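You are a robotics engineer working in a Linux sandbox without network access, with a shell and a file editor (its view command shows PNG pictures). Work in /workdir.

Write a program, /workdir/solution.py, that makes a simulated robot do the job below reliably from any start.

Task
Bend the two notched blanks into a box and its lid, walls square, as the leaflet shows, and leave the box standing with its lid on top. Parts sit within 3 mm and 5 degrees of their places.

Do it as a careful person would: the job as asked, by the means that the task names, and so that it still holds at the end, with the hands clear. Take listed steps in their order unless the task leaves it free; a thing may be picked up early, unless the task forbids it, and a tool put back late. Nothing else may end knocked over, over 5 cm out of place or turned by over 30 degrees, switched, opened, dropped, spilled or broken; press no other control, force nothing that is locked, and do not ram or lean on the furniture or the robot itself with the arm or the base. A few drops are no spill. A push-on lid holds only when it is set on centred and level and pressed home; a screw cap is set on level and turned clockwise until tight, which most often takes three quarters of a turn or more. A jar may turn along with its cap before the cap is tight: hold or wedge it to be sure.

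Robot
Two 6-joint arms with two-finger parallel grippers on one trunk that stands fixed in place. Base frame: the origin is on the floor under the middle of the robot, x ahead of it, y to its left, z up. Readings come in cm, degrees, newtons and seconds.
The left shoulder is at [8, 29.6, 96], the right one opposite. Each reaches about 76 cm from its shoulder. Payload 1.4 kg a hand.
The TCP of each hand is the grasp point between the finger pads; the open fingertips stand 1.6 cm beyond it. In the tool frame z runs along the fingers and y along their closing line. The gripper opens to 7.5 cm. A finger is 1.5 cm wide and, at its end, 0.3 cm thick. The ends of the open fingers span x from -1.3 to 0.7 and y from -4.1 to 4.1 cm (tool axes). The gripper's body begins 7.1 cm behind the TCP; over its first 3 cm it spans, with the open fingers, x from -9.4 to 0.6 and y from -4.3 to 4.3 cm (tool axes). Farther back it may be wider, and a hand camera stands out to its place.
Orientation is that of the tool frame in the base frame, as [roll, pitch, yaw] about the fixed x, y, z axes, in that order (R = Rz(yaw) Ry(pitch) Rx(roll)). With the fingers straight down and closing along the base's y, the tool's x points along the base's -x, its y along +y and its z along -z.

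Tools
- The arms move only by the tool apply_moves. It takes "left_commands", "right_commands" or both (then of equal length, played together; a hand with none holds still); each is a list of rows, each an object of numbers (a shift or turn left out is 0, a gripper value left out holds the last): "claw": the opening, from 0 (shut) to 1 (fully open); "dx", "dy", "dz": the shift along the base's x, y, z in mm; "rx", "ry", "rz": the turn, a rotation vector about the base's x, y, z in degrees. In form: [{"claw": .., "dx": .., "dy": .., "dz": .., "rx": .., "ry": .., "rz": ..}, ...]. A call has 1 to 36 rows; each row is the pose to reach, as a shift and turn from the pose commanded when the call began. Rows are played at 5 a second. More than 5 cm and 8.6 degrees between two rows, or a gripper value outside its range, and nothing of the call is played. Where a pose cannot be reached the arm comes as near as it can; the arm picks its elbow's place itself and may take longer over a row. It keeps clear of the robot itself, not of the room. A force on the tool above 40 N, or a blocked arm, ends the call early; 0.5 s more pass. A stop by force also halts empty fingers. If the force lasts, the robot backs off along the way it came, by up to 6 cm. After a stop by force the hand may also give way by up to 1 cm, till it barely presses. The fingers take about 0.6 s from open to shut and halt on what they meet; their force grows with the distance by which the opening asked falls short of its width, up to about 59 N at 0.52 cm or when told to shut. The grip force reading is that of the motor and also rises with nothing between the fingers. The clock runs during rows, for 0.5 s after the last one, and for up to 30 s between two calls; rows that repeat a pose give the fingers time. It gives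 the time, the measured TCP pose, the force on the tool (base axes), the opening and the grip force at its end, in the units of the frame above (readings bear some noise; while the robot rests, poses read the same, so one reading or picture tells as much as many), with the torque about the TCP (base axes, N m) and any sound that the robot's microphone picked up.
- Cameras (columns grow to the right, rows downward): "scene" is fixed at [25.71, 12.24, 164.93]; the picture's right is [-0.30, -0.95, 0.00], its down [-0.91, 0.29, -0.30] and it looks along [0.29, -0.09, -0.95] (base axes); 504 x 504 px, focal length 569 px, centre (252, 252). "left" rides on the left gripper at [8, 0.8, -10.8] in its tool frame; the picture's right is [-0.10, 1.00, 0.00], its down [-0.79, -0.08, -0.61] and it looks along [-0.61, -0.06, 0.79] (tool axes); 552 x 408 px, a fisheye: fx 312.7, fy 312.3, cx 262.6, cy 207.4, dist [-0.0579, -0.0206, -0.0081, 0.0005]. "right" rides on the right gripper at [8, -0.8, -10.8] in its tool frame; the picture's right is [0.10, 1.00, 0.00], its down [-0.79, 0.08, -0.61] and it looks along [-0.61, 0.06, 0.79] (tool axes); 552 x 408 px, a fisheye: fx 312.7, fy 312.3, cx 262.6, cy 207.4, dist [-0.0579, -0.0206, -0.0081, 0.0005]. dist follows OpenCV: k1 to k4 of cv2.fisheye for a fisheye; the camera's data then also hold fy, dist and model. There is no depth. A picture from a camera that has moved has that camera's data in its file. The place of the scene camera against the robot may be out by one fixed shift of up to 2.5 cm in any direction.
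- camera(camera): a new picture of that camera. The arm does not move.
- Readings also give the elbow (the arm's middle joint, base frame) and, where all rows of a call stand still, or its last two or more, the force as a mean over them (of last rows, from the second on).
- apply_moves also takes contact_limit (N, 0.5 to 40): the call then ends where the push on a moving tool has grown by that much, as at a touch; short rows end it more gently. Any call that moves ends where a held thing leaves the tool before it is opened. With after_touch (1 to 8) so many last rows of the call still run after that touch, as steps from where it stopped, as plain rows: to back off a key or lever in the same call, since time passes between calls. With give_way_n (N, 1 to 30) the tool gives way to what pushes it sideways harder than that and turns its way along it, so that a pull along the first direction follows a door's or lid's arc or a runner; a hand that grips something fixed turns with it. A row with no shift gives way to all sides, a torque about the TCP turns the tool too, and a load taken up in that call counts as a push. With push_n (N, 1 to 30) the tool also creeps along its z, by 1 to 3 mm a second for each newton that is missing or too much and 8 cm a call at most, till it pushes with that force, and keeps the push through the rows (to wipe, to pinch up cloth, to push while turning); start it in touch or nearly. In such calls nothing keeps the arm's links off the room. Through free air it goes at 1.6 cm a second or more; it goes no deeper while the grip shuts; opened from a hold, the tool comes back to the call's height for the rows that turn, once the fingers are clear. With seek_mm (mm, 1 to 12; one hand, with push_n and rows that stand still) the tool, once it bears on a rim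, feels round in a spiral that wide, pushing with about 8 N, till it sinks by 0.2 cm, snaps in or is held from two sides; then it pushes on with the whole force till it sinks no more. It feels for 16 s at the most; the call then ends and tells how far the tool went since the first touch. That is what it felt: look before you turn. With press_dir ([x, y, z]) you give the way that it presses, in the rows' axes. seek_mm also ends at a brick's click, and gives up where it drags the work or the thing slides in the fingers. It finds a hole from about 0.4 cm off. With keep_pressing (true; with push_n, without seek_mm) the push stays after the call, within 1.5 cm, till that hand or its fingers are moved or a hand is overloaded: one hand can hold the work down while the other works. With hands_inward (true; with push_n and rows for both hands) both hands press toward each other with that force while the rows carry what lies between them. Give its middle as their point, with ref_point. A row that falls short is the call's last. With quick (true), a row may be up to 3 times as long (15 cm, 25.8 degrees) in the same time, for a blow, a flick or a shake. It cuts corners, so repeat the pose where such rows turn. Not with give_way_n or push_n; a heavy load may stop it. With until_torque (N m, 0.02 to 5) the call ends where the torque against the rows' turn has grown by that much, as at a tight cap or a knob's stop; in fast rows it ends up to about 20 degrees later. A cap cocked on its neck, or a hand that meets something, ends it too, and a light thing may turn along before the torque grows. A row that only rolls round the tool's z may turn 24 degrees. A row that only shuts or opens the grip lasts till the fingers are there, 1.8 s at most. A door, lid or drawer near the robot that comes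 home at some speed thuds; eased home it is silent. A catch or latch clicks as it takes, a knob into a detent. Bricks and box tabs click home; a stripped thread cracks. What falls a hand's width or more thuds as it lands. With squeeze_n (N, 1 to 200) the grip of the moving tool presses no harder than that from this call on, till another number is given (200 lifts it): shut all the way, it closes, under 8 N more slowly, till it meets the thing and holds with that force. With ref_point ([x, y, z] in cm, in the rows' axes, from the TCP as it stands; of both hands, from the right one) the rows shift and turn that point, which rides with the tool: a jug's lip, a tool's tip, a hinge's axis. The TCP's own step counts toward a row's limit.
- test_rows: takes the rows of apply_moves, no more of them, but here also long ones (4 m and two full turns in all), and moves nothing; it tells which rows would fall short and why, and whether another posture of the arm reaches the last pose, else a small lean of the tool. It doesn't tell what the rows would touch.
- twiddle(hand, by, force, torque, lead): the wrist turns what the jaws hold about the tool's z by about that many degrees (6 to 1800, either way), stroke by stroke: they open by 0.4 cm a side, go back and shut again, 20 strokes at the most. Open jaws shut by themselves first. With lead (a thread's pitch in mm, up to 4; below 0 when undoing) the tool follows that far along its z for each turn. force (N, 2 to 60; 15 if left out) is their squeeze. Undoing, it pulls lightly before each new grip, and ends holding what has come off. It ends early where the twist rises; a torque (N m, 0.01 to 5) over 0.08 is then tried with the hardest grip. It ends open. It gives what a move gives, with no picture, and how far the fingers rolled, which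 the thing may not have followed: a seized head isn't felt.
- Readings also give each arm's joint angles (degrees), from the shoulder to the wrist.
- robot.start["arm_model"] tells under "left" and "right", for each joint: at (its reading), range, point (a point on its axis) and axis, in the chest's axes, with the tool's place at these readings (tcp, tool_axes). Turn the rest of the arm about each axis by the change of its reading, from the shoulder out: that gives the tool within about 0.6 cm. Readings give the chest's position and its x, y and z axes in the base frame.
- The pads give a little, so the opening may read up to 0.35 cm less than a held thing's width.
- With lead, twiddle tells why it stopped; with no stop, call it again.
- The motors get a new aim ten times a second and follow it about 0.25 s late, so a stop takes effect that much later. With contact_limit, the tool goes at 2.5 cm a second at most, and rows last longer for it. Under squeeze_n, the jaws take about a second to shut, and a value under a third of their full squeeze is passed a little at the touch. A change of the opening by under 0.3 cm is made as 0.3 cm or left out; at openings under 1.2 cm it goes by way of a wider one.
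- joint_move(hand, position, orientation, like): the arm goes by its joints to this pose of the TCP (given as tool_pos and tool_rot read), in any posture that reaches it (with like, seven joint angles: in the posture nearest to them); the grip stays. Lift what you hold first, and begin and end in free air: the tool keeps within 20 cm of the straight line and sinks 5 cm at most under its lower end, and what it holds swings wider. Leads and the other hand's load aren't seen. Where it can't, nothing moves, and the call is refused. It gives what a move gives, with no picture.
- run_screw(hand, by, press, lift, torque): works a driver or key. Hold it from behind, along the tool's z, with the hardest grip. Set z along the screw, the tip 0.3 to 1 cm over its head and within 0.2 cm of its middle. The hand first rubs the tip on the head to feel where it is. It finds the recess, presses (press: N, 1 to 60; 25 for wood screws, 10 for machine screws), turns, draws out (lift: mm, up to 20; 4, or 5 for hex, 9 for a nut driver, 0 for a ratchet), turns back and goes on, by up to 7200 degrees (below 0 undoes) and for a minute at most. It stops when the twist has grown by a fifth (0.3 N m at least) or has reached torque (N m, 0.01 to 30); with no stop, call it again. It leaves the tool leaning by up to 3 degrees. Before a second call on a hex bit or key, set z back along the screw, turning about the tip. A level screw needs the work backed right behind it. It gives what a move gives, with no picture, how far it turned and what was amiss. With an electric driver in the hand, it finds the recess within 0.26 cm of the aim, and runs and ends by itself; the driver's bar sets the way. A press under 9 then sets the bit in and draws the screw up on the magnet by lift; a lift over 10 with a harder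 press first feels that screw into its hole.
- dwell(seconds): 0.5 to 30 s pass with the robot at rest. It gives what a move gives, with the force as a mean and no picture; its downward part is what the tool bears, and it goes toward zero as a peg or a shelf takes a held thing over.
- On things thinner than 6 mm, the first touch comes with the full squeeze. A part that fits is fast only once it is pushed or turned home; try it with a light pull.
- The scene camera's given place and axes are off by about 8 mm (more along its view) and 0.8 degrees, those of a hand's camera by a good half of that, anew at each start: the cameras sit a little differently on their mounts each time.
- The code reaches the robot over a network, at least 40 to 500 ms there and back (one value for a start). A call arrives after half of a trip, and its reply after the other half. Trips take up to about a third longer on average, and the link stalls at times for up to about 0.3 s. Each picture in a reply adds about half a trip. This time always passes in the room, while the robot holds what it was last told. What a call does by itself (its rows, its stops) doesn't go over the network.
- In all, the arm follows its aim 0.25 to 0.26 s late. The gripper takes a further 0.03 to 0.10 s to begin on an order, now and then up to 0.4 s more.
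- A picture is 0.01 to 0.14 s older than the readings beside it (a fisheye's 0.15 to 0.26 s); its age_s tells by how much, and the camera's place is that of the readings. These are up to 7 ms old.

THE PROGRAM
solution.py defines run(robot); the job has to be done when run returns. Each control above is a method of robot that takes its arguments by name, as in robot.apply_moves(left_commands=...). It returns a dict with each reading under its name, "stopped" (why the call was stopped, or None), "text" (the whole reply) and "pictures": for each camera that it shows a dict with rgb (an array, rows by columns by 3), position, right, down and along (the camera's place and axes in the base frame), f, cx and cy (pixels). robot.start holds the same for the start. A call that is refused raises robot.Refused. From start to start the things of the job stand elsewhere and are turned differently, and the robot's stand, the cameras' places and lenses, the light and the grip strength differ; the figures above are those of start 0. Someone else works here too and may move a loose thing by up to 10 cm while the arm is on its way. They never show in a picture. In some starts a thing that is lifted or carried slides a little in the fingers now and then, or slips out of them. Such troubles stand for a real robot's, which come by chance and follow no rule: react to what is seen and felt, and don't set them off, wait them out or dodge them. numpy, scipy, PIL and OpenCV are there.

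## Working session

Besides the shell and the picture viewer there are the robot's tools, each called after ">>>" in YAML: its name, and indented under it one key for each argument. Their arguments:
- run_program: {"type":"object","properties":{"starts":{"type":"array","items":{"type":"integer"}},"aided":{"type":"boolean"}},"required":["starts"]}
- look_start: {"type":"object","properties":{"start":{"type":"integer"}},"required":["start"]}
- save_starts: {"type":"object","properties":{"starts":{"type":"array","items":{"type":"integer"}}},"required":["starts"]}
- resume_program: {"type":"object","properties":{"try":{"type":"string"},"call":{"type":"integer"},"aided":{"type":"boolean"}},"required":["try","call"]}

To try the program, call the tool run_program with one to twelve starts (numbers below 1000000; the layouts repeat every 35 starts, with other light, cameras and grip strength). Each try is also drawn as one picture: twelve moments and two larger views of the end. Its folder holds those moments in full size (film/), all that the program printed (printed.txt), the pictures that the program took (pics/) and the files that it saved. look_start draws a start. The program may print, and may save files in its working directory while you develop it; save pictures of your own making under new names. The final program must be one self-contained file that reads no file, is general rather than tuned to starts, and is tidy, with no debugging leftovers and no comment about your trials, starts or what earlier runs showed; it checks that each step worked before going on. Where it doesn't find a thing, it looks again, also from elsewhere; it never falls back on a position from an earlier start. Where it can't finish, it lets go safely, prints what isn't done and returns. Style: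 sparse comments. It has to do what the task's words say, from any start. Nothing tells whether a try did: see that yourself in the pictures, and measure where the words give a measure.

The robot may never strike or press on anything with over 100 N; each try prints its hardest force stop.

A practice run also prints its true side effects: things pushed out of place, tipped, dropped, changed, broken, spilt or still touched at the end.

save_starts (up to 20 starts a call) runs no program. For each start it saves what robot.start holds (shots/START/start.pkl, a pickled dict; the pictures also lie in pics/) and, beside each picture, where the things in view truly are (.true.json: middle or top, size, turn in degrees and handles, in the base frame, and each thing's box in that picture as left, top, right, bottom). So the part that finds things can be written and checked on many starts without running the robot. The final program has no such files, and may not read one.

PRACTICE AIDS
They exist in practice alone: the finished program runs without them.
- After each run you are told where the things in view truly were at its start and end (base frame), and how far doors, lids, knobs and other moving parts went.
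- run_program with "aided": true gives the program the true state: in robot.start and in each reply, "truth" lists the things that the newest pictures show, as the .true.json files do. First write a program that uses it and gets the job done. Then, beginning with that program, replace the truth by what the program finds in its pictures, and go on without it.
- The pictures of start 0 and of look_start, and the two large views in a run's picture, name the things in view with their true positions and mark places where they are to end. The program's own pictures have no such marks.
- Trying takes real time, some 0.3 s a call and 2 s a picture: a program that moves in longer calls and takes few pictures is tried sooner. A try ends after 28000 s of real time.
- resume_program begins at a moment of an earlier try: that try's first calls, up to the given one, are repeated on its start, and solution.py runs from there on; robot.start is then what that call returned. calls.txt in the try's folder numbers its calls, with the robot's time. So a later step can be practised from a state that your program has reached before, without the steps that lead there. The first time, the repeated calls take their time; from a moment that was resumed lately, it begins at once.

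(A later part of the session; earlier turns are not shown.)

View /workdir/runs/094_start31/film.png

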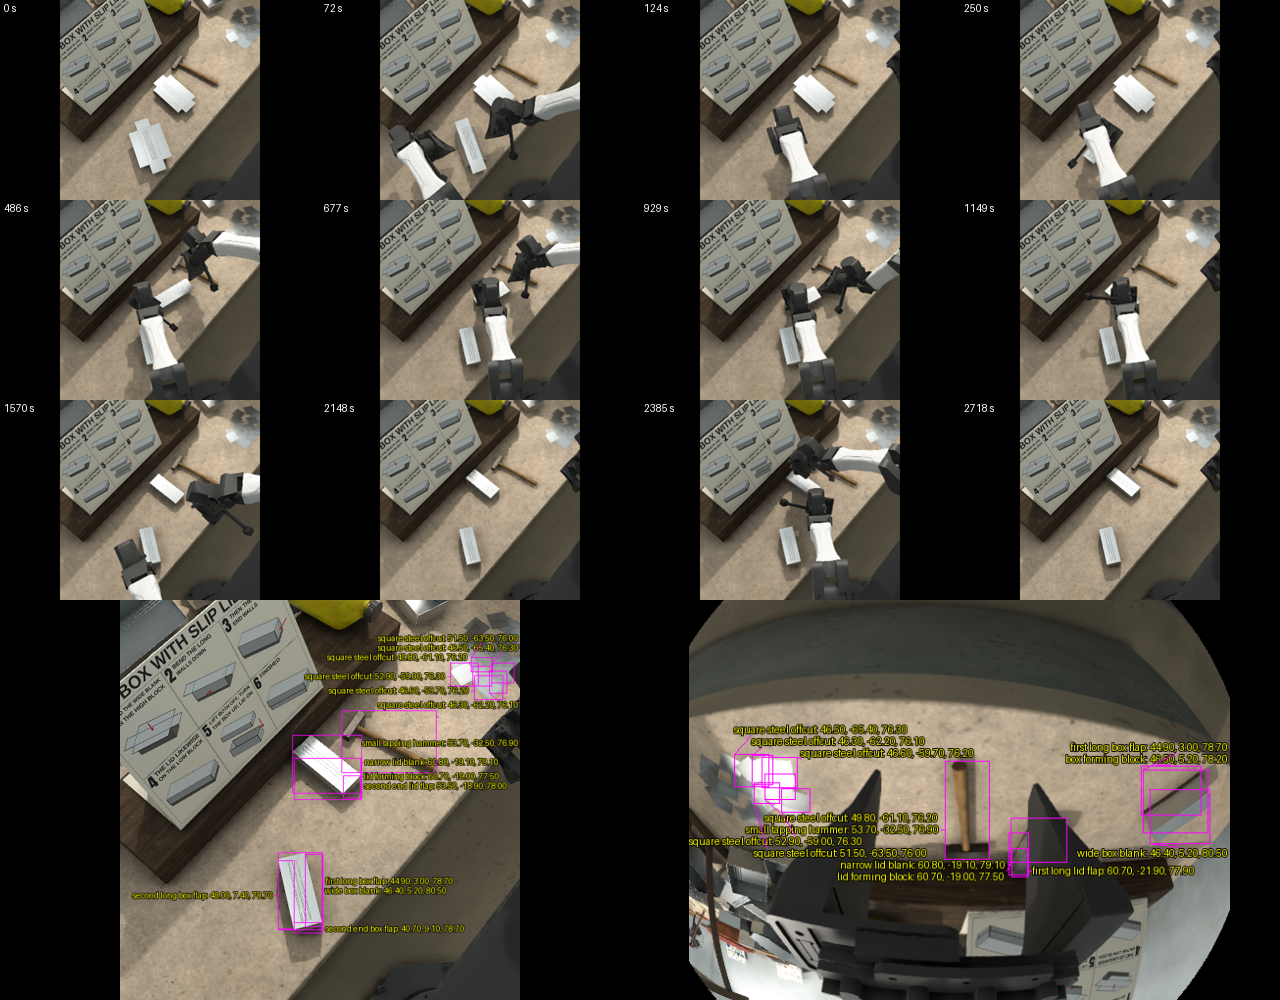

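View /workdir/runs/094_start62/film.png

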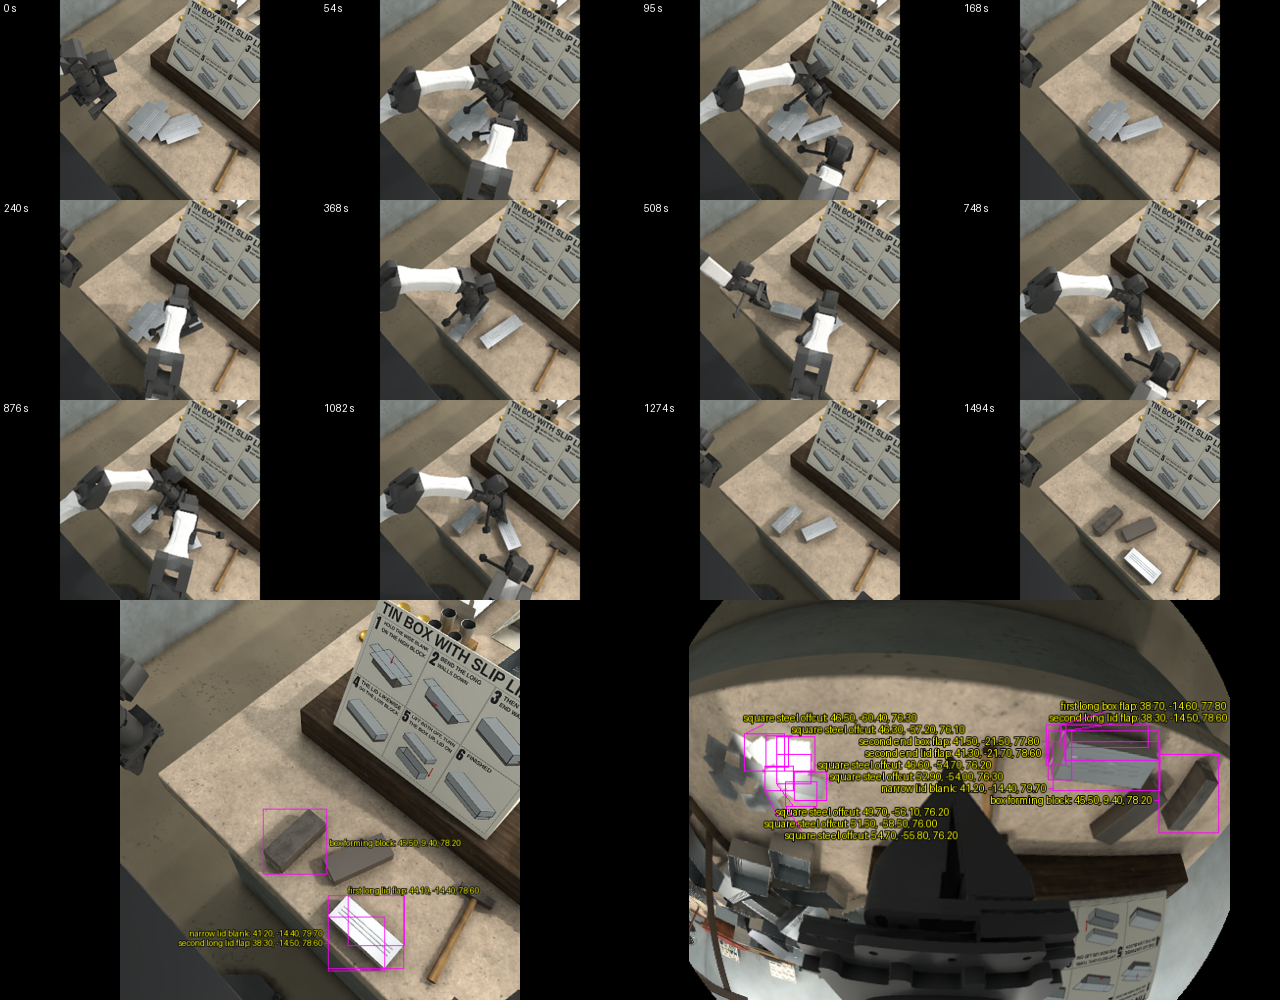

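```bash
cd /workdir && cat src/f_plan.py
```

```text
# ---------------------------------------------------------------- planning

FINGER_SKIN = np.array([(x, s * y, z) for z in np.r_[1.56:0:-0.25, -0.3:-3.6:-0.4] for s in (-1, 1)
                        for x, y in np.linspace(*finger_corners(z), int(3.2 - 1.1 * min(z, 1)))])
PUSHED_TO = (90, 62, 90, 62)  # the jaws finish the long walls
HALFWAY = (50, 35, 50, 35)  # a low wall takes much force, which no one posture of the hand bears all the way
HOLD = 20  # newtons that keep the floor on its block
Touch = namedtuple("Touch", "angle lever hold stray")


class Push:
    """One or many fingertip strokes on a flap. A row of `form` holds the tool's lean about x and y, its yaw,
    how far it turns with the flap, and the touching point's place from the hinge and along it."""

    def __init__(self, tray, flap, form):
        self.tray, self.flap, self.form = tray, flap, form
        self.bias, self.reached = np.zeros(3), tray.angles[flap]
        x, y, yaw, self.follow, self.radius, self.along = form.T
        self.R = (turn(x, y) @ turn(z=yaw) @ DOWN)[..., :3, :3]
        low, now = tray.wall < 3, min(tray.angles[flap], PUSHED_TO[flap])
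        staged = low and min(now, tray.angles[flap - 2]) < HALFWAY[flap] - 15
        self.end = HALFWAY[flap] if staged else PUSHED_TO[flap]
        self.sweep = min(now, PUSHED_TO[flap] - 15), max(now, self.end)
        self.heavy = low and (flap in LONG or not staged)
        ends = FINGER_SKIN[FINGER_SKIN[:, 2] > TIP]
        low = np.exp(-self.axes(30)[2] @ self.turned(30) @ (ends - TIP_MIDDLE).T / 0.15)
        self.tip = low @ ends / low.sum(-1, keepdims=True)

    def axes(self, angle):
        way, face = (v[self.flap] for v in self.tray.axes(np.full(4, angle)))
        return np.stack([way, HINGE[self.flap % 2], face])

    def turned(self, angle):
        return rot(HINGE[self.flap] * (self.follow * angle)[..., None]) @ self.R

    def touch(self, r, u, h, tilt=5, slack=0.2):
        """From the fingers' points in the flap's axes: the lowest height over the flap; the lever of that touch,
        should the hand tilt so far toward the hinge; and how far the fingers can slide before they slip off."""
        wall, span = self.tray.wall, self.tray.span[self.flap]
        h = np.where((r > -0.15) & (r < wall + 0.1) & (np.abs(u) < span + 0.1), h, 9)
        lever = np.take_along_axis(r, (h + np.radians(tilt) * r).argmin(-1)[..., None], -1)[..., 0]
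        hold = np.where(h < h.min(-1, keepdims=True) + slack, np.minimum(wall - r, span - np.abs(u)), -1).max(-1)
        return h.min(-1), np.maximum(lever, 0.3 * wall), hold

    def contact(self, angle, tilt=5, slack=0.2):
        r, u, h = np.moveaxis(self.axes(angle) @ self.turned(angle) @ (FINGER_SKIN.T - self.tip[..., None]), -2, 0)
        return self.touch(r + self.radius[..., None], u + self.along[..., None], h, tilt, slack)

    def pose(self, angle, off=0 * UP):
        place = np.stack([self.radius, self.along, SHEET / 2 - self.contact(angle)[0]], -1) + off
        tip = self.tray.reach[self.flap] * OUTWARD[self.flap] + place @ self.axes(angle)
        return self.tray.pose @ frame(tip, self.turned(angle)) @ frame(-self.tip)

    def normal(self, angle):
        """Against the push, which keeps a downward part so that the blank stays on its block."""
        return self.tray.pose[:3, :3] @ self.axes(min(angle, 82))[2]

    def needed(self, angle):
        return self.force_at(self.contact(angle)[1])

    def force_at(self, lever):
        return self.tray.torque[self.flap] / lever

    def progress(self, T):
        """The flap's angle under a tool at T, its lever and foothold, and how far the tip has strayed."""
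        P = apply(inv(self.tray.pose) @ T, np.vstack([FINGER_SKIN, self.tip])) - self.tray.reach[self.flap] * OUTWARD[self.flap]
        polar = P @ OUTWARD[self.flap] - 1j * P[:, 2]
        on = (abs(polar) > 0.45 * self.tray.wall) & (abs(polar) < self.tray.wall + 0.2) & (abs(P @ HINGE[self.flap]) < self.tray.span[self.flap] + 0.2)
        angle = max(np.degrees(np.angle(polar[on]).max(initial=-1)), self.reached - 5)
        r, u, h = self.axes(angle) @ P.T
        height, lever, hold = self.touch(r, u, h, slack=0.33)
        return Touch(angle, lever, hold if height < 0.4 else -1, vec(r[-1] - self.radius, u[-1] - self.along, 0))


def rate_pushes(world, arm, push):
    """The cost of each stroke, and the arm's spheres along it."""
    tray, flap = push.tray, push.flap
    others, costs, bodies = sheet_solids(tray, flap) + [block_solid(tray)], [], []
    for angle in np.linspace(*push.sweep, 3):
        T, force, axes = push.pose(angle), np.minimum(push.needed(angle), 60), push.axes(angle) @ tray.pose[:3, :3].T
        q, room = arm.solve(T)
        lead, K = arm.yielding(q, -force[:, None] * axes[2]), axes @ arm.stiffness(q) @ axes.T
        room = np.minimum(room, np.minimum(q + lead - arm.limits[:, 0], arm.limits[:, 1] - q - lead).min(-1))
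        spheres = arm_spheres(arm, q, 0)
        cost = (norm(lead) / 22) ** 2 + 4 * lack(room - 2, 10) + 6 * lack(world.room(spheres, tray) - 0.3, 1.8)
        cost += 6 * lack((distance(arm_spheres(arm, q + lead, 0)[0], [TRUNK]) - spheres[1]).min(1) - 0.3, 1.8)
        cost += 2 * lack(distance(spheres[0][:, 6:FINGERS.stop], others).min(1) + 0.1, 0.5)
        cost += (K[:, :2, 2] / K[:, 2:, 2]) ** 2 @ vec(3, 1.5) * (1.3 - angle / 90)  # a wrong force makes the tip slide
        cost += sum(0.4 * (tray.wall / push.contact(angle, tilt)[1]) ** 2 for tilt in (0, 8, 16))
        cost += 6 * lack(push.contact(angle, slack=0.03)[2], 0.35)
        costs.append(cost + (force / 17) ** 2 + 12 * lack(push.contact(angle)[2], 0.35 + 0.2 * tray.wall))
        bodies.append(spheres[0])
    cost = (np.max(costs, 0) + np.mean(costs, 0)) / 2 + 0.3 * (push.along / 3) ** 2
    # Under a heavy load a fingertip digs in if it stands upright on the sheet or leans far over sideways.
    x, y, _ = np.stack([push.axes(angle)[2] @ push.turned(angle) for angle in np.linspace(*push.sweep, 9)]).T
    digging = 12 * lack(np.hypot(np.minimum(x + 0.15, 0), y), 0.36) + 60 * np.maximum(abs(y) - 0.4, 0) ** 2
    cost += digging.max(1) * push.heavy + (12 + 10 * push.heavy) * np.maximum(x + 0.05, 0).max(1)
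    return cost, np.stack(bodies, 1), spheres[1]


def plan_pushes(world, arm, tray, flap):
    """Good strokes for each of five places along the flap, by random search and refinement."""
    rng, count = world.rng, 8000
    lean = 68 * rng.random(count) ** 0.6 * np.exp(2j * np.pi * rng.random(count))
    places = np.linspace(-1, 1, 5) * min(tray.span[flap] - 1.3, 4.5)
    forms = np.c_[lean.real, lean.imag, rng.uniform(-180, 180, count), rng.uniform(-0.1, 0.8, count),
                  tray.wall - rng.uniform(0.3, 1, count), rng.choice(places, count)]
    kept = []
    for scale in (1, 0.6, 0.3):
        push = Push(tray, flap, forms)
        forms = forms[np.min([arm.solve(push.pose(a))[1] for a in push.sweep], 0) > 1]
        if len(forms):
            cost, bodies, radii = rate_pushes(world, arm, Push(tray, flap, forms))
            best = [k for place in places for k in [k for k in np.argsort(cost) if forms[k, 5] == place][:16]]
            kept += [(cost[k], forms[k], bodies[k], radii) for k in best]
            forms = np.repeat(forms[best], 15, 0)
            forms = forms + scale * vec(7, 7, 14, 0.12, 0.12, 0) * rng.standard_normal(forms.shape)
    return sorted(kept, key=lambda row: row[0])


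def plan_fold(world, tray, flaps):
    """A stroke for each hand, on opposite flaps and in line, so that the two hold the blank for each other."""
    best, (left, right) = (60,), world.rig.arms
    for a, b in (flaps, flaps[::-1]):
        if tray.pose[1, :3] @ OUTWARD[a] < -0.5:  # the arms would cross
            continue
        theirs = plan_pushes(world, right, tray, b)
        for cost, form, body, radii in plan_pushes(world, left, tray, a):
            some = [row for row in theirs if row[1][5] == form[5] and cost + row[0] < best[0]]
            if some:
                bodies = np.stack([row[2] for row in some])
                free = np.min([apart((bodies[:, k], radii), (body[k], radii)) for k in range(3)], 0)
                total = cost + np.array([row[0] for row in some]) + 5 * lack(free - 0.6, 2.5)
                if total.min() < best[0]:
                    best = (total.min(), {left: Push(tray, a, form), right: Push(tray, b, some[total.argmin()][1])})
                    why = (float(cost), float(some[total.argmin()][0]), float(free[total.argmin()]))  # dev
    if len(best) == 1:
        raise Trouble(f"no clear way to bend the walls of the {tray.name}")
    note('plan', tray.name, np.array(why).round(1), *[f"{p.flap} {p.form.round(1).tolist()} N {p.needed(0):.0f}/{p.needed(p.end):.0f} lead {[int(norm(a.yielding(a.solve(p.pose(t))[0], p.needed(t) * p.normal(t)))) for t in p.sweep]}" for a, p in best[1].items()])  # dev
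    return best[1]


def plan_held_fold(world, tray, flap):
    """The hand and the stroke for one end wall, and the other hand's pose that holds down the far end of the floor."""
    arm = min(world.rig.arms, key=lambda arm: -arm.sign * (tray.pose[:3, :3] @ OUTWARD[flap])[1])
    holder, rows = world.rig.other(arm), plan_pushes(world, arm, tray, flap)[:12]
    poses, cost = pokes(apply(tray.pose, (2.5 - tray.reach[flap]) * OUTWARD[flap]))
    cost = cost + rate_poses(world, holder, poses, tray) + 4 * lack(holder.solve(shift(z=3) @ poses)[1] - 2, 20)
    q = holder.solve(poses)[0]
    cost += (norm(holder.yielding(q, np.tile(-HOLD * UP, (len(q), 1)))) / 15) ** 2
    spheres = arm_spheres(holder, q, 0)
    costs = [own / 2 + cost + 5 * lack(np.min([apart(spheres, (body, radii)) for body in bodies], 0) - 0.6, 2.5) for own, _, bodies, radii in rows]
    i, k = cheapest(costs, f"bend an end wall of the {tray.name}")
    note('held', tray.name, flap, arm.side, rows[i][1].round(1).tolist(), float(rows[i][0]), float(cost[k]))  # dev
    return arm, Push(tray, flap, rows[i][1]), inv(tray.pose) @ poses[k]


def rate_poses(world, arm, T, touched, limit=40):
    """The cost of poses of the open hand, by the joints' room and the arm's distance from things."""
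    q, room = arm.solve(T)
    cost = 4 * lack(room - 2, 20)
    some = cost < limit
    cost[some] += 6 * lack(world.room(arm_spheres(arm, q[some], 7.5), touched) - 0.3, 1.8)
    return cost


def rest_pose(world, arm):
    """Out of the way; with a load, over the bench."""
    if world.load(arm) is None:
        return shift(30, arm.sign * 36, 95) @ turn(y=-12) @ DOWN
    poses = shift(np.arange(30, 52, 2), 4 + arm.sign * 22, 87) @ turn(y=-12) @ DOWN
    return poses[np.argmin(4 * lack(world.bareness(poses[:, :3, 3]), 15) + rate_poses(world, arm, poses, None))]


def plan_route(world, arm, T, gap):
    """Poses through free air to T, and their cost: the shortest of a few routes that keeps clear. A load stays low and over the bench."""
    other, start, load = world.rig.other(arm), arm.pose, world.load(arm)
    theirs, point = arm_spheres(other, other.joints, other.gap), TIP_MIDDLE if load is None else load.seat[:3, 3]

    def raised(P, height):
        back = unit(vec(*arm.points[0][:2], 0) - P[:3, 3] * vec(1, 1, 0))
        poses = [frame(UP * height + back * height * part) @ P for part in (0.3, 0.7, 1.2)]
        return next((Q for Q in poses if arm.solve(Q)[1] > 4), poses[0])

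    def level(count, lag=0.0):
        """The hand turns as its joints would, that much later than it moves across."""
        turned, moved = (np.clip(np.linspace(-max(s * lag, 0), 1 + max(-s * lag, 0), count), 0, 1)[1:-1, None] for s in (1, -1))
        poses = arm.chain((1 - turned) * arm.solve(start)[0] + turned * arm.solve(T)[0])[0]
        places = (1 - moved) * apply(start, point) + moved * apply(T, point)
        places[:, 2] = max(apply(start, point)[2], apply(T, point)[2])
        return frame(places - apply(poses, point)) @ poses

    routes = [[]] + [[raised(start, a), raised(T, b)] for a, b in ((2, 2), (5, 2), (2, 5), (5, 5))]
    routes += [[raised(start, a), *shift(z=h) @ level(6), raised(T, a)] for a, h in ((2, 1), (4, 3), (5, 6), (7, 9))]
    routes += [[raised(start, 9), raised(T, 9)]] + [[raised(start, h), rest_pose(world, arm), raised(T, h)] for h in (3, 7)]
    wanted = 2.2 if load is None else 1.6
    for lag in (0, -0.8, 0.8) if load is not None and norm(between(start, T)) > 15 else ():
        poses = shift(z=np.arange(-8, 12, 0.7))[:, None] @ level(14, lag)
        q, room = arm.solve(poses)
        lowest = ((world.room(arm_spheres(arm, q, gap, load), carried=load) > wanted + 0.2) & (room > 4)).argmax(0)
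        routes += [list(poses[maximum_filter1d(lowest, width), range(12)]) for width in (1, 3)]
    costs, ways = [], []
    for k, stops in enumerate(routes):
        qs, room = arm.solve(np.array([start] + stops + [T]))
        q = np.vstack([np.linspace(a, b, int(np.abs(b - a).max() / 4) + 3)[1:] for a, b in zip(qs, qs[1:])])
        spheres, poses = arm_spheres(arm, q, gap, load), arm.chain(q)[0]
        free = np.minimum(world.room(spheres, carried=load), apart(spheres, theirs))
        ends = np.min([free[i] + 0.3 * norm(spheres[0][:, 0] - spheres[0][i, 0]) for i in (0, -1)], 0)
        cost = 0.1 * min(k, 9) + 10 * np.maximum(np.minimum(ends - 0.2, wanted) - free, 0).max() + 100 * (room[1:].min() < 1)
        if load is not None:
            exposed = world.exposure(load, poses @ load.seat)
            cost += (exposed.max() + exposed.mean()) / 2 - exposed[[0, -1]].min()
        costs.append(cost)
        ways.append(poses)
        if min(costs) < 0.1 * (k + 1):
            break
    if min(costs) > 3 or load: note('  travel', arm.side, np.round(costs, 1), *([] if load is None else [(apply(ways[np.argmin(costs)] @ load.seat, load.hull())[::4, :, 2].min(-1) - world.bench).round()]))  # dev
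    return ways[np.argmin(costs)], min(costs)


def grips_on(tray, from_rim, depth, places=(-1, 0, 1), most_lean=40):
    """Grips across the long walls, in the tray's frame, and what each costs by itself."""
    x, lean, way = (v.ravel() for v in np.meshgrid(places, np.arange(-most_lean, most_lean + 1, 8), (0, 180)))
    grips = tray.face(from_rim) @ shift(x, 0, -depth) @ turn(y=lean) @ turn(z=way) @ DOWN @ frame(-TIP_MIDDLE)
    beyond_view = apply(inv(grips), tray.hull())[..., 0].max(-1) - 9
    return grips, (lean / 35) ** 2 + (x / 4) ** 2 + (np.maximum(beyond_view, 0) / 2.5) ** 2


def carrying_grips(tray, from_rim, places=(-1, 0, 1)):
    """Grips whose fingertips are near the floor, where the walls are stiff."""
    return grips_on(tray, from_rim, tray.grip_depth if from_rim else 1.4, places)


def rate_visits(world, arm, tray, poses, grips):
    """The cost of coming down to each grip at each pose of the tray."""
    T = np.reshape(poses, (-1, 1, 4, 4)) @ grips
    return np.maximum(rate_poses(world, arm, T, tray), 4 * lack(arm.solve(shift(z=tray.wall + 2.5) @ T)[1] - 2, 20))


def cheapest(costs, what):
< truncated lines 244-250 >
...t):
    """The empty hand and the one of these grips that are easiest."""
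    costs = [cost + rate_visits(world, arm, tray, tray.pose, grips)[0] + 99 * (world.load(arm) is not None) for arm in world.rig.arms]
    i, k = cheapest(costs, f"reach the {tray.name}")
    return world.rig.arms[i], grips[k]


def plan_slewing(world, tray, aside=False):
    """How to move a block out of the box's way, crosswise, or back home once its blank is folded: the hand, its grip, and
    a move sideways, a turn and another move sideways. Moved lengthwise, the blank would leave its block behind."""
    headings = heading(tray.pose) + vec(-20, -10, 0, 10, 20) if aside else vec(heading(tray.home)) if tray.folded else np.arange(70, 111, 10.0)
    turns = (np.r_[headings, headings + 180] - heading(tray.pose) + 180) % 360 - 180
    before, by, after = (v.reshape(-1, 1) for v in np.meshgrid(np.arange(-6, 6.1, 1.5), turns[abs(turns) < 125], np.arange(-6, 6.1, 1.5)))
    part = np.arange(-1, 8) / 6
    ways = tray.pose @ shift(y=before * (part >= 0)) @ turn(z=by * np.clip(part, 0, 1)) @ shift(y=after * (part > 1))
    (x, y), goals, others = tray.reach[:2], ways[:, -1], world.solids([tray])
    foot = cuboid((-x, x), (-y, y), (-tray.block_height,) * 2)[::4]
    outline = np.vstack([tray.points(tray.angles)[::12], tray.hull()[::2], foot])
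    clear = distance(apply(ways, outline), others).min(2)
    cost = 6 * lack(clear[:, 1:].min(1) - min(0.2, distance(apply(tray.pose, outline), others).min() - 0.3), 1.3)
    cost += 3 * lack(world.bareness(apply(goals, foot)), 2).mean(1) + ((before / 5) ** 2 + (after / 5) ** 2 + (by / 100) ** 2)[:, 0]
    other = world.lid if tray is world.box else world.box
    if aside:
        cost += 10 * lack(np.maximum(swing_room(other, LONG, tray, inv(other.pose) @ goals), 0), 2.5)
    elif tray.folded:
        cost += (norm((goals - tray.home)[:, :2, 3]) / 2) ** 2
        cost += 4 * lack(np.maximum(swing_room(other, LONG, tray, inv(other.pose) @ goals), 0), 5) * (not other.formed)
    else:
        cost += 10 * lack(swing_room(tray, ENDS, other, inv(goals) @ other.pose) - 0.3, 2.5)
        hands = np.vstack([cuboid((s * (x + 1), s * (x + 3.5 + out)), (-y, y), (z, z))[::4]
                           for s in (-1, 1) for out, z in ((0, -tray.wall), (3, 1.5))])
        cost += 5 * lack(distance(apply(goals, hands), others).min(1) + 0.5, 3) + 4 * lack(world.bareness(apply(goals, hands)), 1.5).mean(1)
        cost += ((abs(heading(tray.pose) + by[:, 0]) - 90) / 22) ** 2
    some = np.argsort(cost)[:150]
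    grips, grip_cost = grips_on(tray, False, tray.grip_depth, (0,))
    costs = [cost[some, None] + grip_cost + 99 * (world.load(arm) is not None)
             + rate_visits(world, arm, tray, ways[some][:, [0, 1, 4, 7, 8]], grips).reshape(len(some), 5, -1).max(1) for arm in world.rig.arms]
    i, j, k = cheapest(costs, f"turn the block of the {tray.name}")
    note('slew', world.rig.arms[i].side, tray.name, float(before[some[j], 0]), float(by[some[j], 0]), float(after[some[j], 0]), float(cost[some[j]]))  # dev
    return world.rig.arms[i], grips[k], (shift(y=before[some[j], 0]), turn(z=by[some[j], 0]), shift(y=after[some[j], 0]))


def plan_tipping(world, tray):
    """For a tray on its side: the hand, its grip from floor to rim, and the tray's pose when leant over."""
    up = np.sign(tray.pose[2, 1])
    top, foot = shift(0, vec(up, -up) * tray.reach[LEFT], -tray.wall / 2)
    grips, cost = grips_on(tray, False, tray.grip_depth)
    grips = top @ turn(x=-90 * up) @ grips
    leant = shift(z=0.4 * tray.wall + 0.6) @ tray.pose @ foot @ turn(x=vec(-58, 58)) @ inv(foot)
    landing = apply(leant @ top, cuboid((-6, 6), (0, 2 * up), (0, 0))) * (1, 1, 0) + UP * world.bench
    free = np.minimum(world.bareness(landing) + 1, distance(landing, world.solids([tray])))
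    cost = cost + 8 * lack(np.maximum(free, 0), 3).max(-1)[:, None]
    costs = [cost + rate_visits(world, arm, tray, tray.pose, grips) + rate_poses(world, arm, leant[:, None] @ grips, tray)
             + 99 * (world.load(arm) is not None) for arm in world.rig.arms]
    i, j, k = cheapest(costs, f"tip the {tray.name} over")
    return world.rig.arms[i], grips[k], leant[j]


def pokes(point):
    """Poses of the shut hand with its fingertips at this point, and what each costs by itself."""
    way, lean, roll = (v.ravel() for v in np.meshgrid((-50, -25, 0, 25, 50), (-20, 0, 15, 30, 45), (0, 90, 180, 270)))
    return frame(point) @ turn(z=way) @ turn(y=-lean) @ turn(z=roll) @ DOWN @ frame(-TIP_MIDDLE), (lean / 35) ** 2


def rate_pokes(world, arm, tray, T):
    """The cost of each way (a column of poses) that comes down beside or into the tray and then pushes it, up to each pose."""
    q, room = arm.solve(T)
    clear = world.room(arm_spheres(arm, q, 0), carried=tray)
    clear[:2] = world.room(arm_spheres(arm, q[:2], 0))
    return np.maximum.accumulate(4 * lack(room - 2, 20) + 4 * lack(np.maximum(clear, 0.2 * clear), 1.2)) + 99 * (world.load(arm) is not None)


def plan_shoving(world, tray):
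    """How to push a tray from behind, or drag it from within, to where it can be gripped:
    the hand, its first and last pose, and the tray's shift."""
    (x, y), others, plans, costs = tray.reach[:2], world.solids([tray]), [], []
    kinds = [(flap, -x - 1.8, 1.2) for flap in ENDS]  # the way, and the fingertips' start and free run along it
    if tray.side_known and tray.rim_up:
        kinds += [(flap, x - 3, 2.3) for flap in ENDS] + [(flap, 0, y - 0.7) for flap in LONG]
    far, (grips, grip_cost) = vec(1, 2, 3.5, 5, 8, 11, 14, 17), carrying_grips(tray, tray.rim_up)
    for flap, begin, run in kinds:
        ahead = tray.pose[:3, :3] @ OUTWARD[flap]
        ahead = np.r_[ahead[:2], max(ahead[2], 0)]
        moves = frame(far[:, None] * ahead)
        hulls = apply(moves @ tray.pose, tray.hull())
        free, at_first = distance(hulls, others), min(distance(apply(tray.pose, tray.hull()), others).min(), 0)
        crowding = lack(np.maximum(np.minimum(free, world.bareness(hulls)), 0), 3.5)
        goals = moves @ shift(*apply(tray.pose, -tray.wall / 2 * UP)[:2]) @ turn(z=heading(tray.pose)) @ standing(world, tray, tray.rim_up)
        gripping = np.min([grip_cost + rate_visits(world, arm, tray, goals, grips) for arm in world.rig.arms], (0, 2))
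        cost = 12 * np.maximum.accumulate(np.maximum(at_first - free.min(1) - 0.5, 0)) + (far / 14) ** 2 + np.minimum(gripping / 2, 14)
        cost += 4 * crowding.mean(1) + 30 * ((world.bareness(hulls) < 0.3) & (free > 2)).mean(1)
        cost += (4 * crowding.max(1) + 30 * (far < 5)) * (not world.on_bench(tray))
        starts, own_cost = pokes(apply(tray.pose, begin * OUTWARD[flap] - tray.wall / 2 * UP))
        hands = frame(np.r_[[4 * UP, 0 * UP], np.outer(far + run, ahead)])[:, None] @ starts
        for arm in world.rig.arms:
            total = cost[:, None] + own_cost + rate_pokes(world, arm, tray, hands)[2:]
            j, k = np.unravel_index(total.argmin(), total.shape)
            plans.append((arm, starts[k], hands[j + 2, k], moves[j]))
            costs.append(total[j, k])
            note('    shove?', flap, float(begin), arm.side, float(far[j]), float(cost[j]), float(gripping[j]), float(total[j, k]))  # dev
    return plans[cheapest(costs, f"push the {tray.name} free")[0]]


def plan_feeling(world, tray):
    """The hand, and its pose in the tray's frame, just over the middle of the upper face."""
    starts, cost = (np.concatenate(v) for v in zip(*[pokes(apply(tray.pose @ tray.face(tray.rim_up), (x, 0, 0)) + 0.6 * UP) for x in (-3, 0, 3)]))
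    i, k = cheapest([cost + rate_pokes(world, arm, tray, shift(z=vec(5, 1, -2))[:, None] @ starts)[-1] for arm in world.rig.arms], f"feel the {tray.name}")
    return world.rig.arms[i], inv(tray.pose) @ starts[k]


def plan_gripping(world, tray):
    return plan_visit(world, tray, *carrying_grips(tray, tray.rim_up))


def can(plan, world, tray):
    with suppress(Trouble):
        return bool(plan(world, tray))
    return False


def standing(world, tray, rim_up):
    return shift(z=world.bench + SHEET / 2 + (0 if rim_up else tray.wall)) @ turn(x=180 * rim_up)


def rate_carrying(world, tray, goals):
    """The cost, by arm, goal and grip, of moving the tray with the same side up; and the grips."""
    if tray.holder is not None:
        grips = inv(tray.seat)[None]
        return [rate_visits(world, arm, tray, goals, grips) + 99 * (arm is not tray.holder) for arm in world.rig.arms], grips
    grips, cost = carrying_grips(tray, tray.rim_up)
    return [cost + rate_visits(world, arm, tray, tray.pose, grips) + rate_visits(world, arm, tray, goals, grips) for arm in world.rig.arms], grips


def free_spots(world, tray, rim_up):
    """Poses in which the tray could stand on the bench, with their costs. One hand has to reach both trays later."""
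    x, y, yaw = (v.ravel() for v in np.meshgrid(np.arange(22, 60, 2.0), np.arange(-26, 42, 2.0), np.arange(-90, 90, 15)))
    spots, other = shift(x, y) @ turn(z=yaw) @ standing(world, tray, rim_up), world.lid if tray is world.box else world.box
    cost = 6 * lack(world.margin(apply(spots, tray.hull()[::4])).min(-1) - 1.5, 5) + ((x - 38) / 25) ** 2
    far, chosen = (np.hypot(y, 2 * (y - other.pose[1, 3])) / 45) ** 2, []
    for k in np.argsort(cost + far)[:4000]:
        if cost[k] < 9 and len(chosen) < 70 and all(np.hypot(x[k] - x[j], y[k] - y[j]) + abs(yaw[k] - yaw[j]) / 8 > 6 for j in chosen):
            chosen.append(k)
    spots, cost, far = np.concatenate([spots[chosen], spots[chosen] @ turn(z=180)]), cost[chosen], far[chosen]
    if chosen and tray is world.box and rim_up:
        far = far / 4 + np.minimum(rate_covering(world, spots)[0].min((0, 1, 3)).reshape(2, -1).min(0), 16)
    return spots, np.tile(cost + far, 2)


def plan_carrying(world, tray):
    """The hand, its grip, and a spot to stand the tray on, the same side up."""
    spots, cost = free_spots(world, tray, tray.rim_up)
    costs, grips = rate_carrying(world, tray, spots)
    i, j, k = cheapest(np.array(costs) + cost[:, None], f"set the {tray.name} down")
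    return world.rig.arms[i], grips[k], spots[j]


def lid_seat(box_pose, box):
    return box_pose @ turn(x=180) @ shift(z=box.wall + SHEET / 2)


# The lid's way onto the box: its roll, pitch and yaw, and its low corner's offset and depth below the rim.
APPROACH = ((12, 5, 1.5, 1, 6.5, -3), (12, 5, 1.5, 1.5, 3.5, -1.6), (12, 5, 1.5, 0.5, 0.5, -0.8))
ENTRY = ((12, 5, 1.5, 0.5, 0.5, 0.65), (12, 5, 1.5, -0.6, 0.4, 0.65), (12, 0, 1, -0.9, 0.2, 0.7), (12, 0, 0, -1, -0.6, 0.7),
         (0, 0, 0, -1, -1.1, 0.9))


def lid_way(lid, grip, side):
    """Those poses, from the lid's seat, with the low corner at the camera's end of the lid."""
    end = np.sign(apply(grip, (8, 0, -10.8))[0])
    corner = vec(end * lid.reach[FAR], side * lid.reach[LEFT], -lid.wall)
    roll, pitch, yaw, x, y, depth = np.array(APPROACH + ENTRY).T
    return shift(corner[0] + end * x, corner[1] + side * y, -depth) @ turn(-side * roll, end * pitch, -end * side * yaw) @ frame(-corner)


def rate_covering(world, box_poses):
    """The cost of putting the lid on, by arm, side of its low corner, pose of the box and grip; and the grips."""
    seats = lid_seat(box_poses, world.box)
    costs, grips = rate_carrying(world, world.lid, seats)
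    ways = np.array([[lid_way(world.lid, grip, side)[[0, 2, -1]] @ grip for grip in grips] for side in (-1, 1)])
    hands = seats[:, None, None] @ ways[:, None]
    return np.array([cost + 4 * lack(arm.solve(hands)[1].min(-1) - 2, 15) for arm, cost in zip(world.rig.arms, costs)]), grips


def plan_covering(world):
    """The hand, its grip on the lid, the way round that the lid goes on, and its poses on the way."""
    costs, grips = rate_covering(world, world.box.pose @ BOTH_WAYS)
    i, side, way, k = cheapest(costs, "carry the lid to the box")
    return world.rig.arms[i], grips[k], BOTH_WAYS[way], lid_way(world.lid, grips[k], 2 * side - 1)


def plan_turn(world, tray):
    """How one hand passes the tray to the other, which sets it down the other way up: the giver, its grip,
    the tray's pose at the meeting, the taker's grip, and the spot."""
    from_rim = tray.rim_up
    spots, spot_cost = free_spots(world, tray, not from_rim)
    cheapest(spot_cost, f"set the {tray.name} down")
    gives, give_cost = carrying_grips(tray, from_rim) if tray.holder is None else (inv(tray.seat)[None], np.zeros(1))
    takes, take_cost = carrying_grips(tray, not from_rim, np.arange(-5, 5.1))
    rng, count, plans, costs = world.rng, 150000, [], []
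    solids, out = world.solids([tray]) + [block_solid(tray)], shift(z=(tray.wall + 1.5) * (1 - 2 * from_rim))
    for giver in [tray.holder] if tray.holder else world.rig.arms:
        taker = world.rig.other(giver)
        picking = give_cost + (0 if tray.holder else rate_visits(world, giver, tray, tray.pose, gives)[0])
        setting = take_cost + spot_cost[:, None] + rate_visits(world, taker, tray, spots, takes)

        def onward(meet, t):
            return setting[:, t] + cdist(spots[:, :2, 3], meet[:, :2, 3]) / 7

        g, t = (rng.choice(len(c), count, p=np.exp(c.min() - c) / np.exp(c.min() - c).sum()) for c in (picking / 1.5, setting.min(0) / 1.5))
        meet = frame(rng.uniform((26, -14, 0), (56, 26, 0), (count, 3)), Rotation.random(count, rng).as_matrix())
        meet[:, 2, 3] = world.bench + 1 + 14 * rng.random(count) ** 2 - apply(meet, tray.hull()[::3])[..., 2].min(-1)
        for scale in (1, 0.7, 0.5, 0.25):
            arms, poses = (giver, taker, giver, taker), (meet @ gives[g], meet @ takes[t], meet @ out @ gives[g], meet @ inv(out) @ takes[t])
            cost = picking[g] + sum(3 * lack(arm.solve(T)[1] - 2, 25) for arm, T in zip(arms, poses))
            some = np.argsort(cost + setting.min(0)[t])[:5000]
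            P = apply(meet[some], tray.hull())
            clear = np.minimum(distance(P, solids), P[..., 2] - world.bench).min(-1)
            cost = cost[some] + onward(meet[some], t[some]).min(0) + world.exposure(tray, meet[some]) + 6 * lack(clear - 0.6, 1.4)
            some, cost = some[np.argsort(cost)[:500]], np.sort(cost)[:500]
            mine, theirs, *outside = (arm_spheres(arm, arm.solve(T[some])[0], 7.5) for arm, T in zip(arms, poses))
            gap = np.array([apart((a, mine[1]), (b, theirs[1])) for a, b in zip(mine[0], theirs[0])])
            cost = cost + 8 * lack(gap - 0.8, 1.8) + sum(4 * lack(world.room(s, carried=tray) - 0.6, 2) for s in (mine, theirs, *outside))
            best = some[np.argsort(cost)[:40]]
            plans.append((giver, gives[g[best[0]]], meet[best[0]], takes[t[best[0]]], spots[onward(meet[best], t[best])[:, 0].argmin()]))
            costs.append(cost.min())
            g, t = np.repeat(g[best], 60), np.repeat(t[best], 60)
            meet = nudge(np.repeat(meet[best], 60, 0), scale * vec(12, 12, 12, 3, 3, 3) * rng.standard_normal((2400, 6)))
    return plans[cheapest(costs, f"turn the {tray.name} over")[0]]
```

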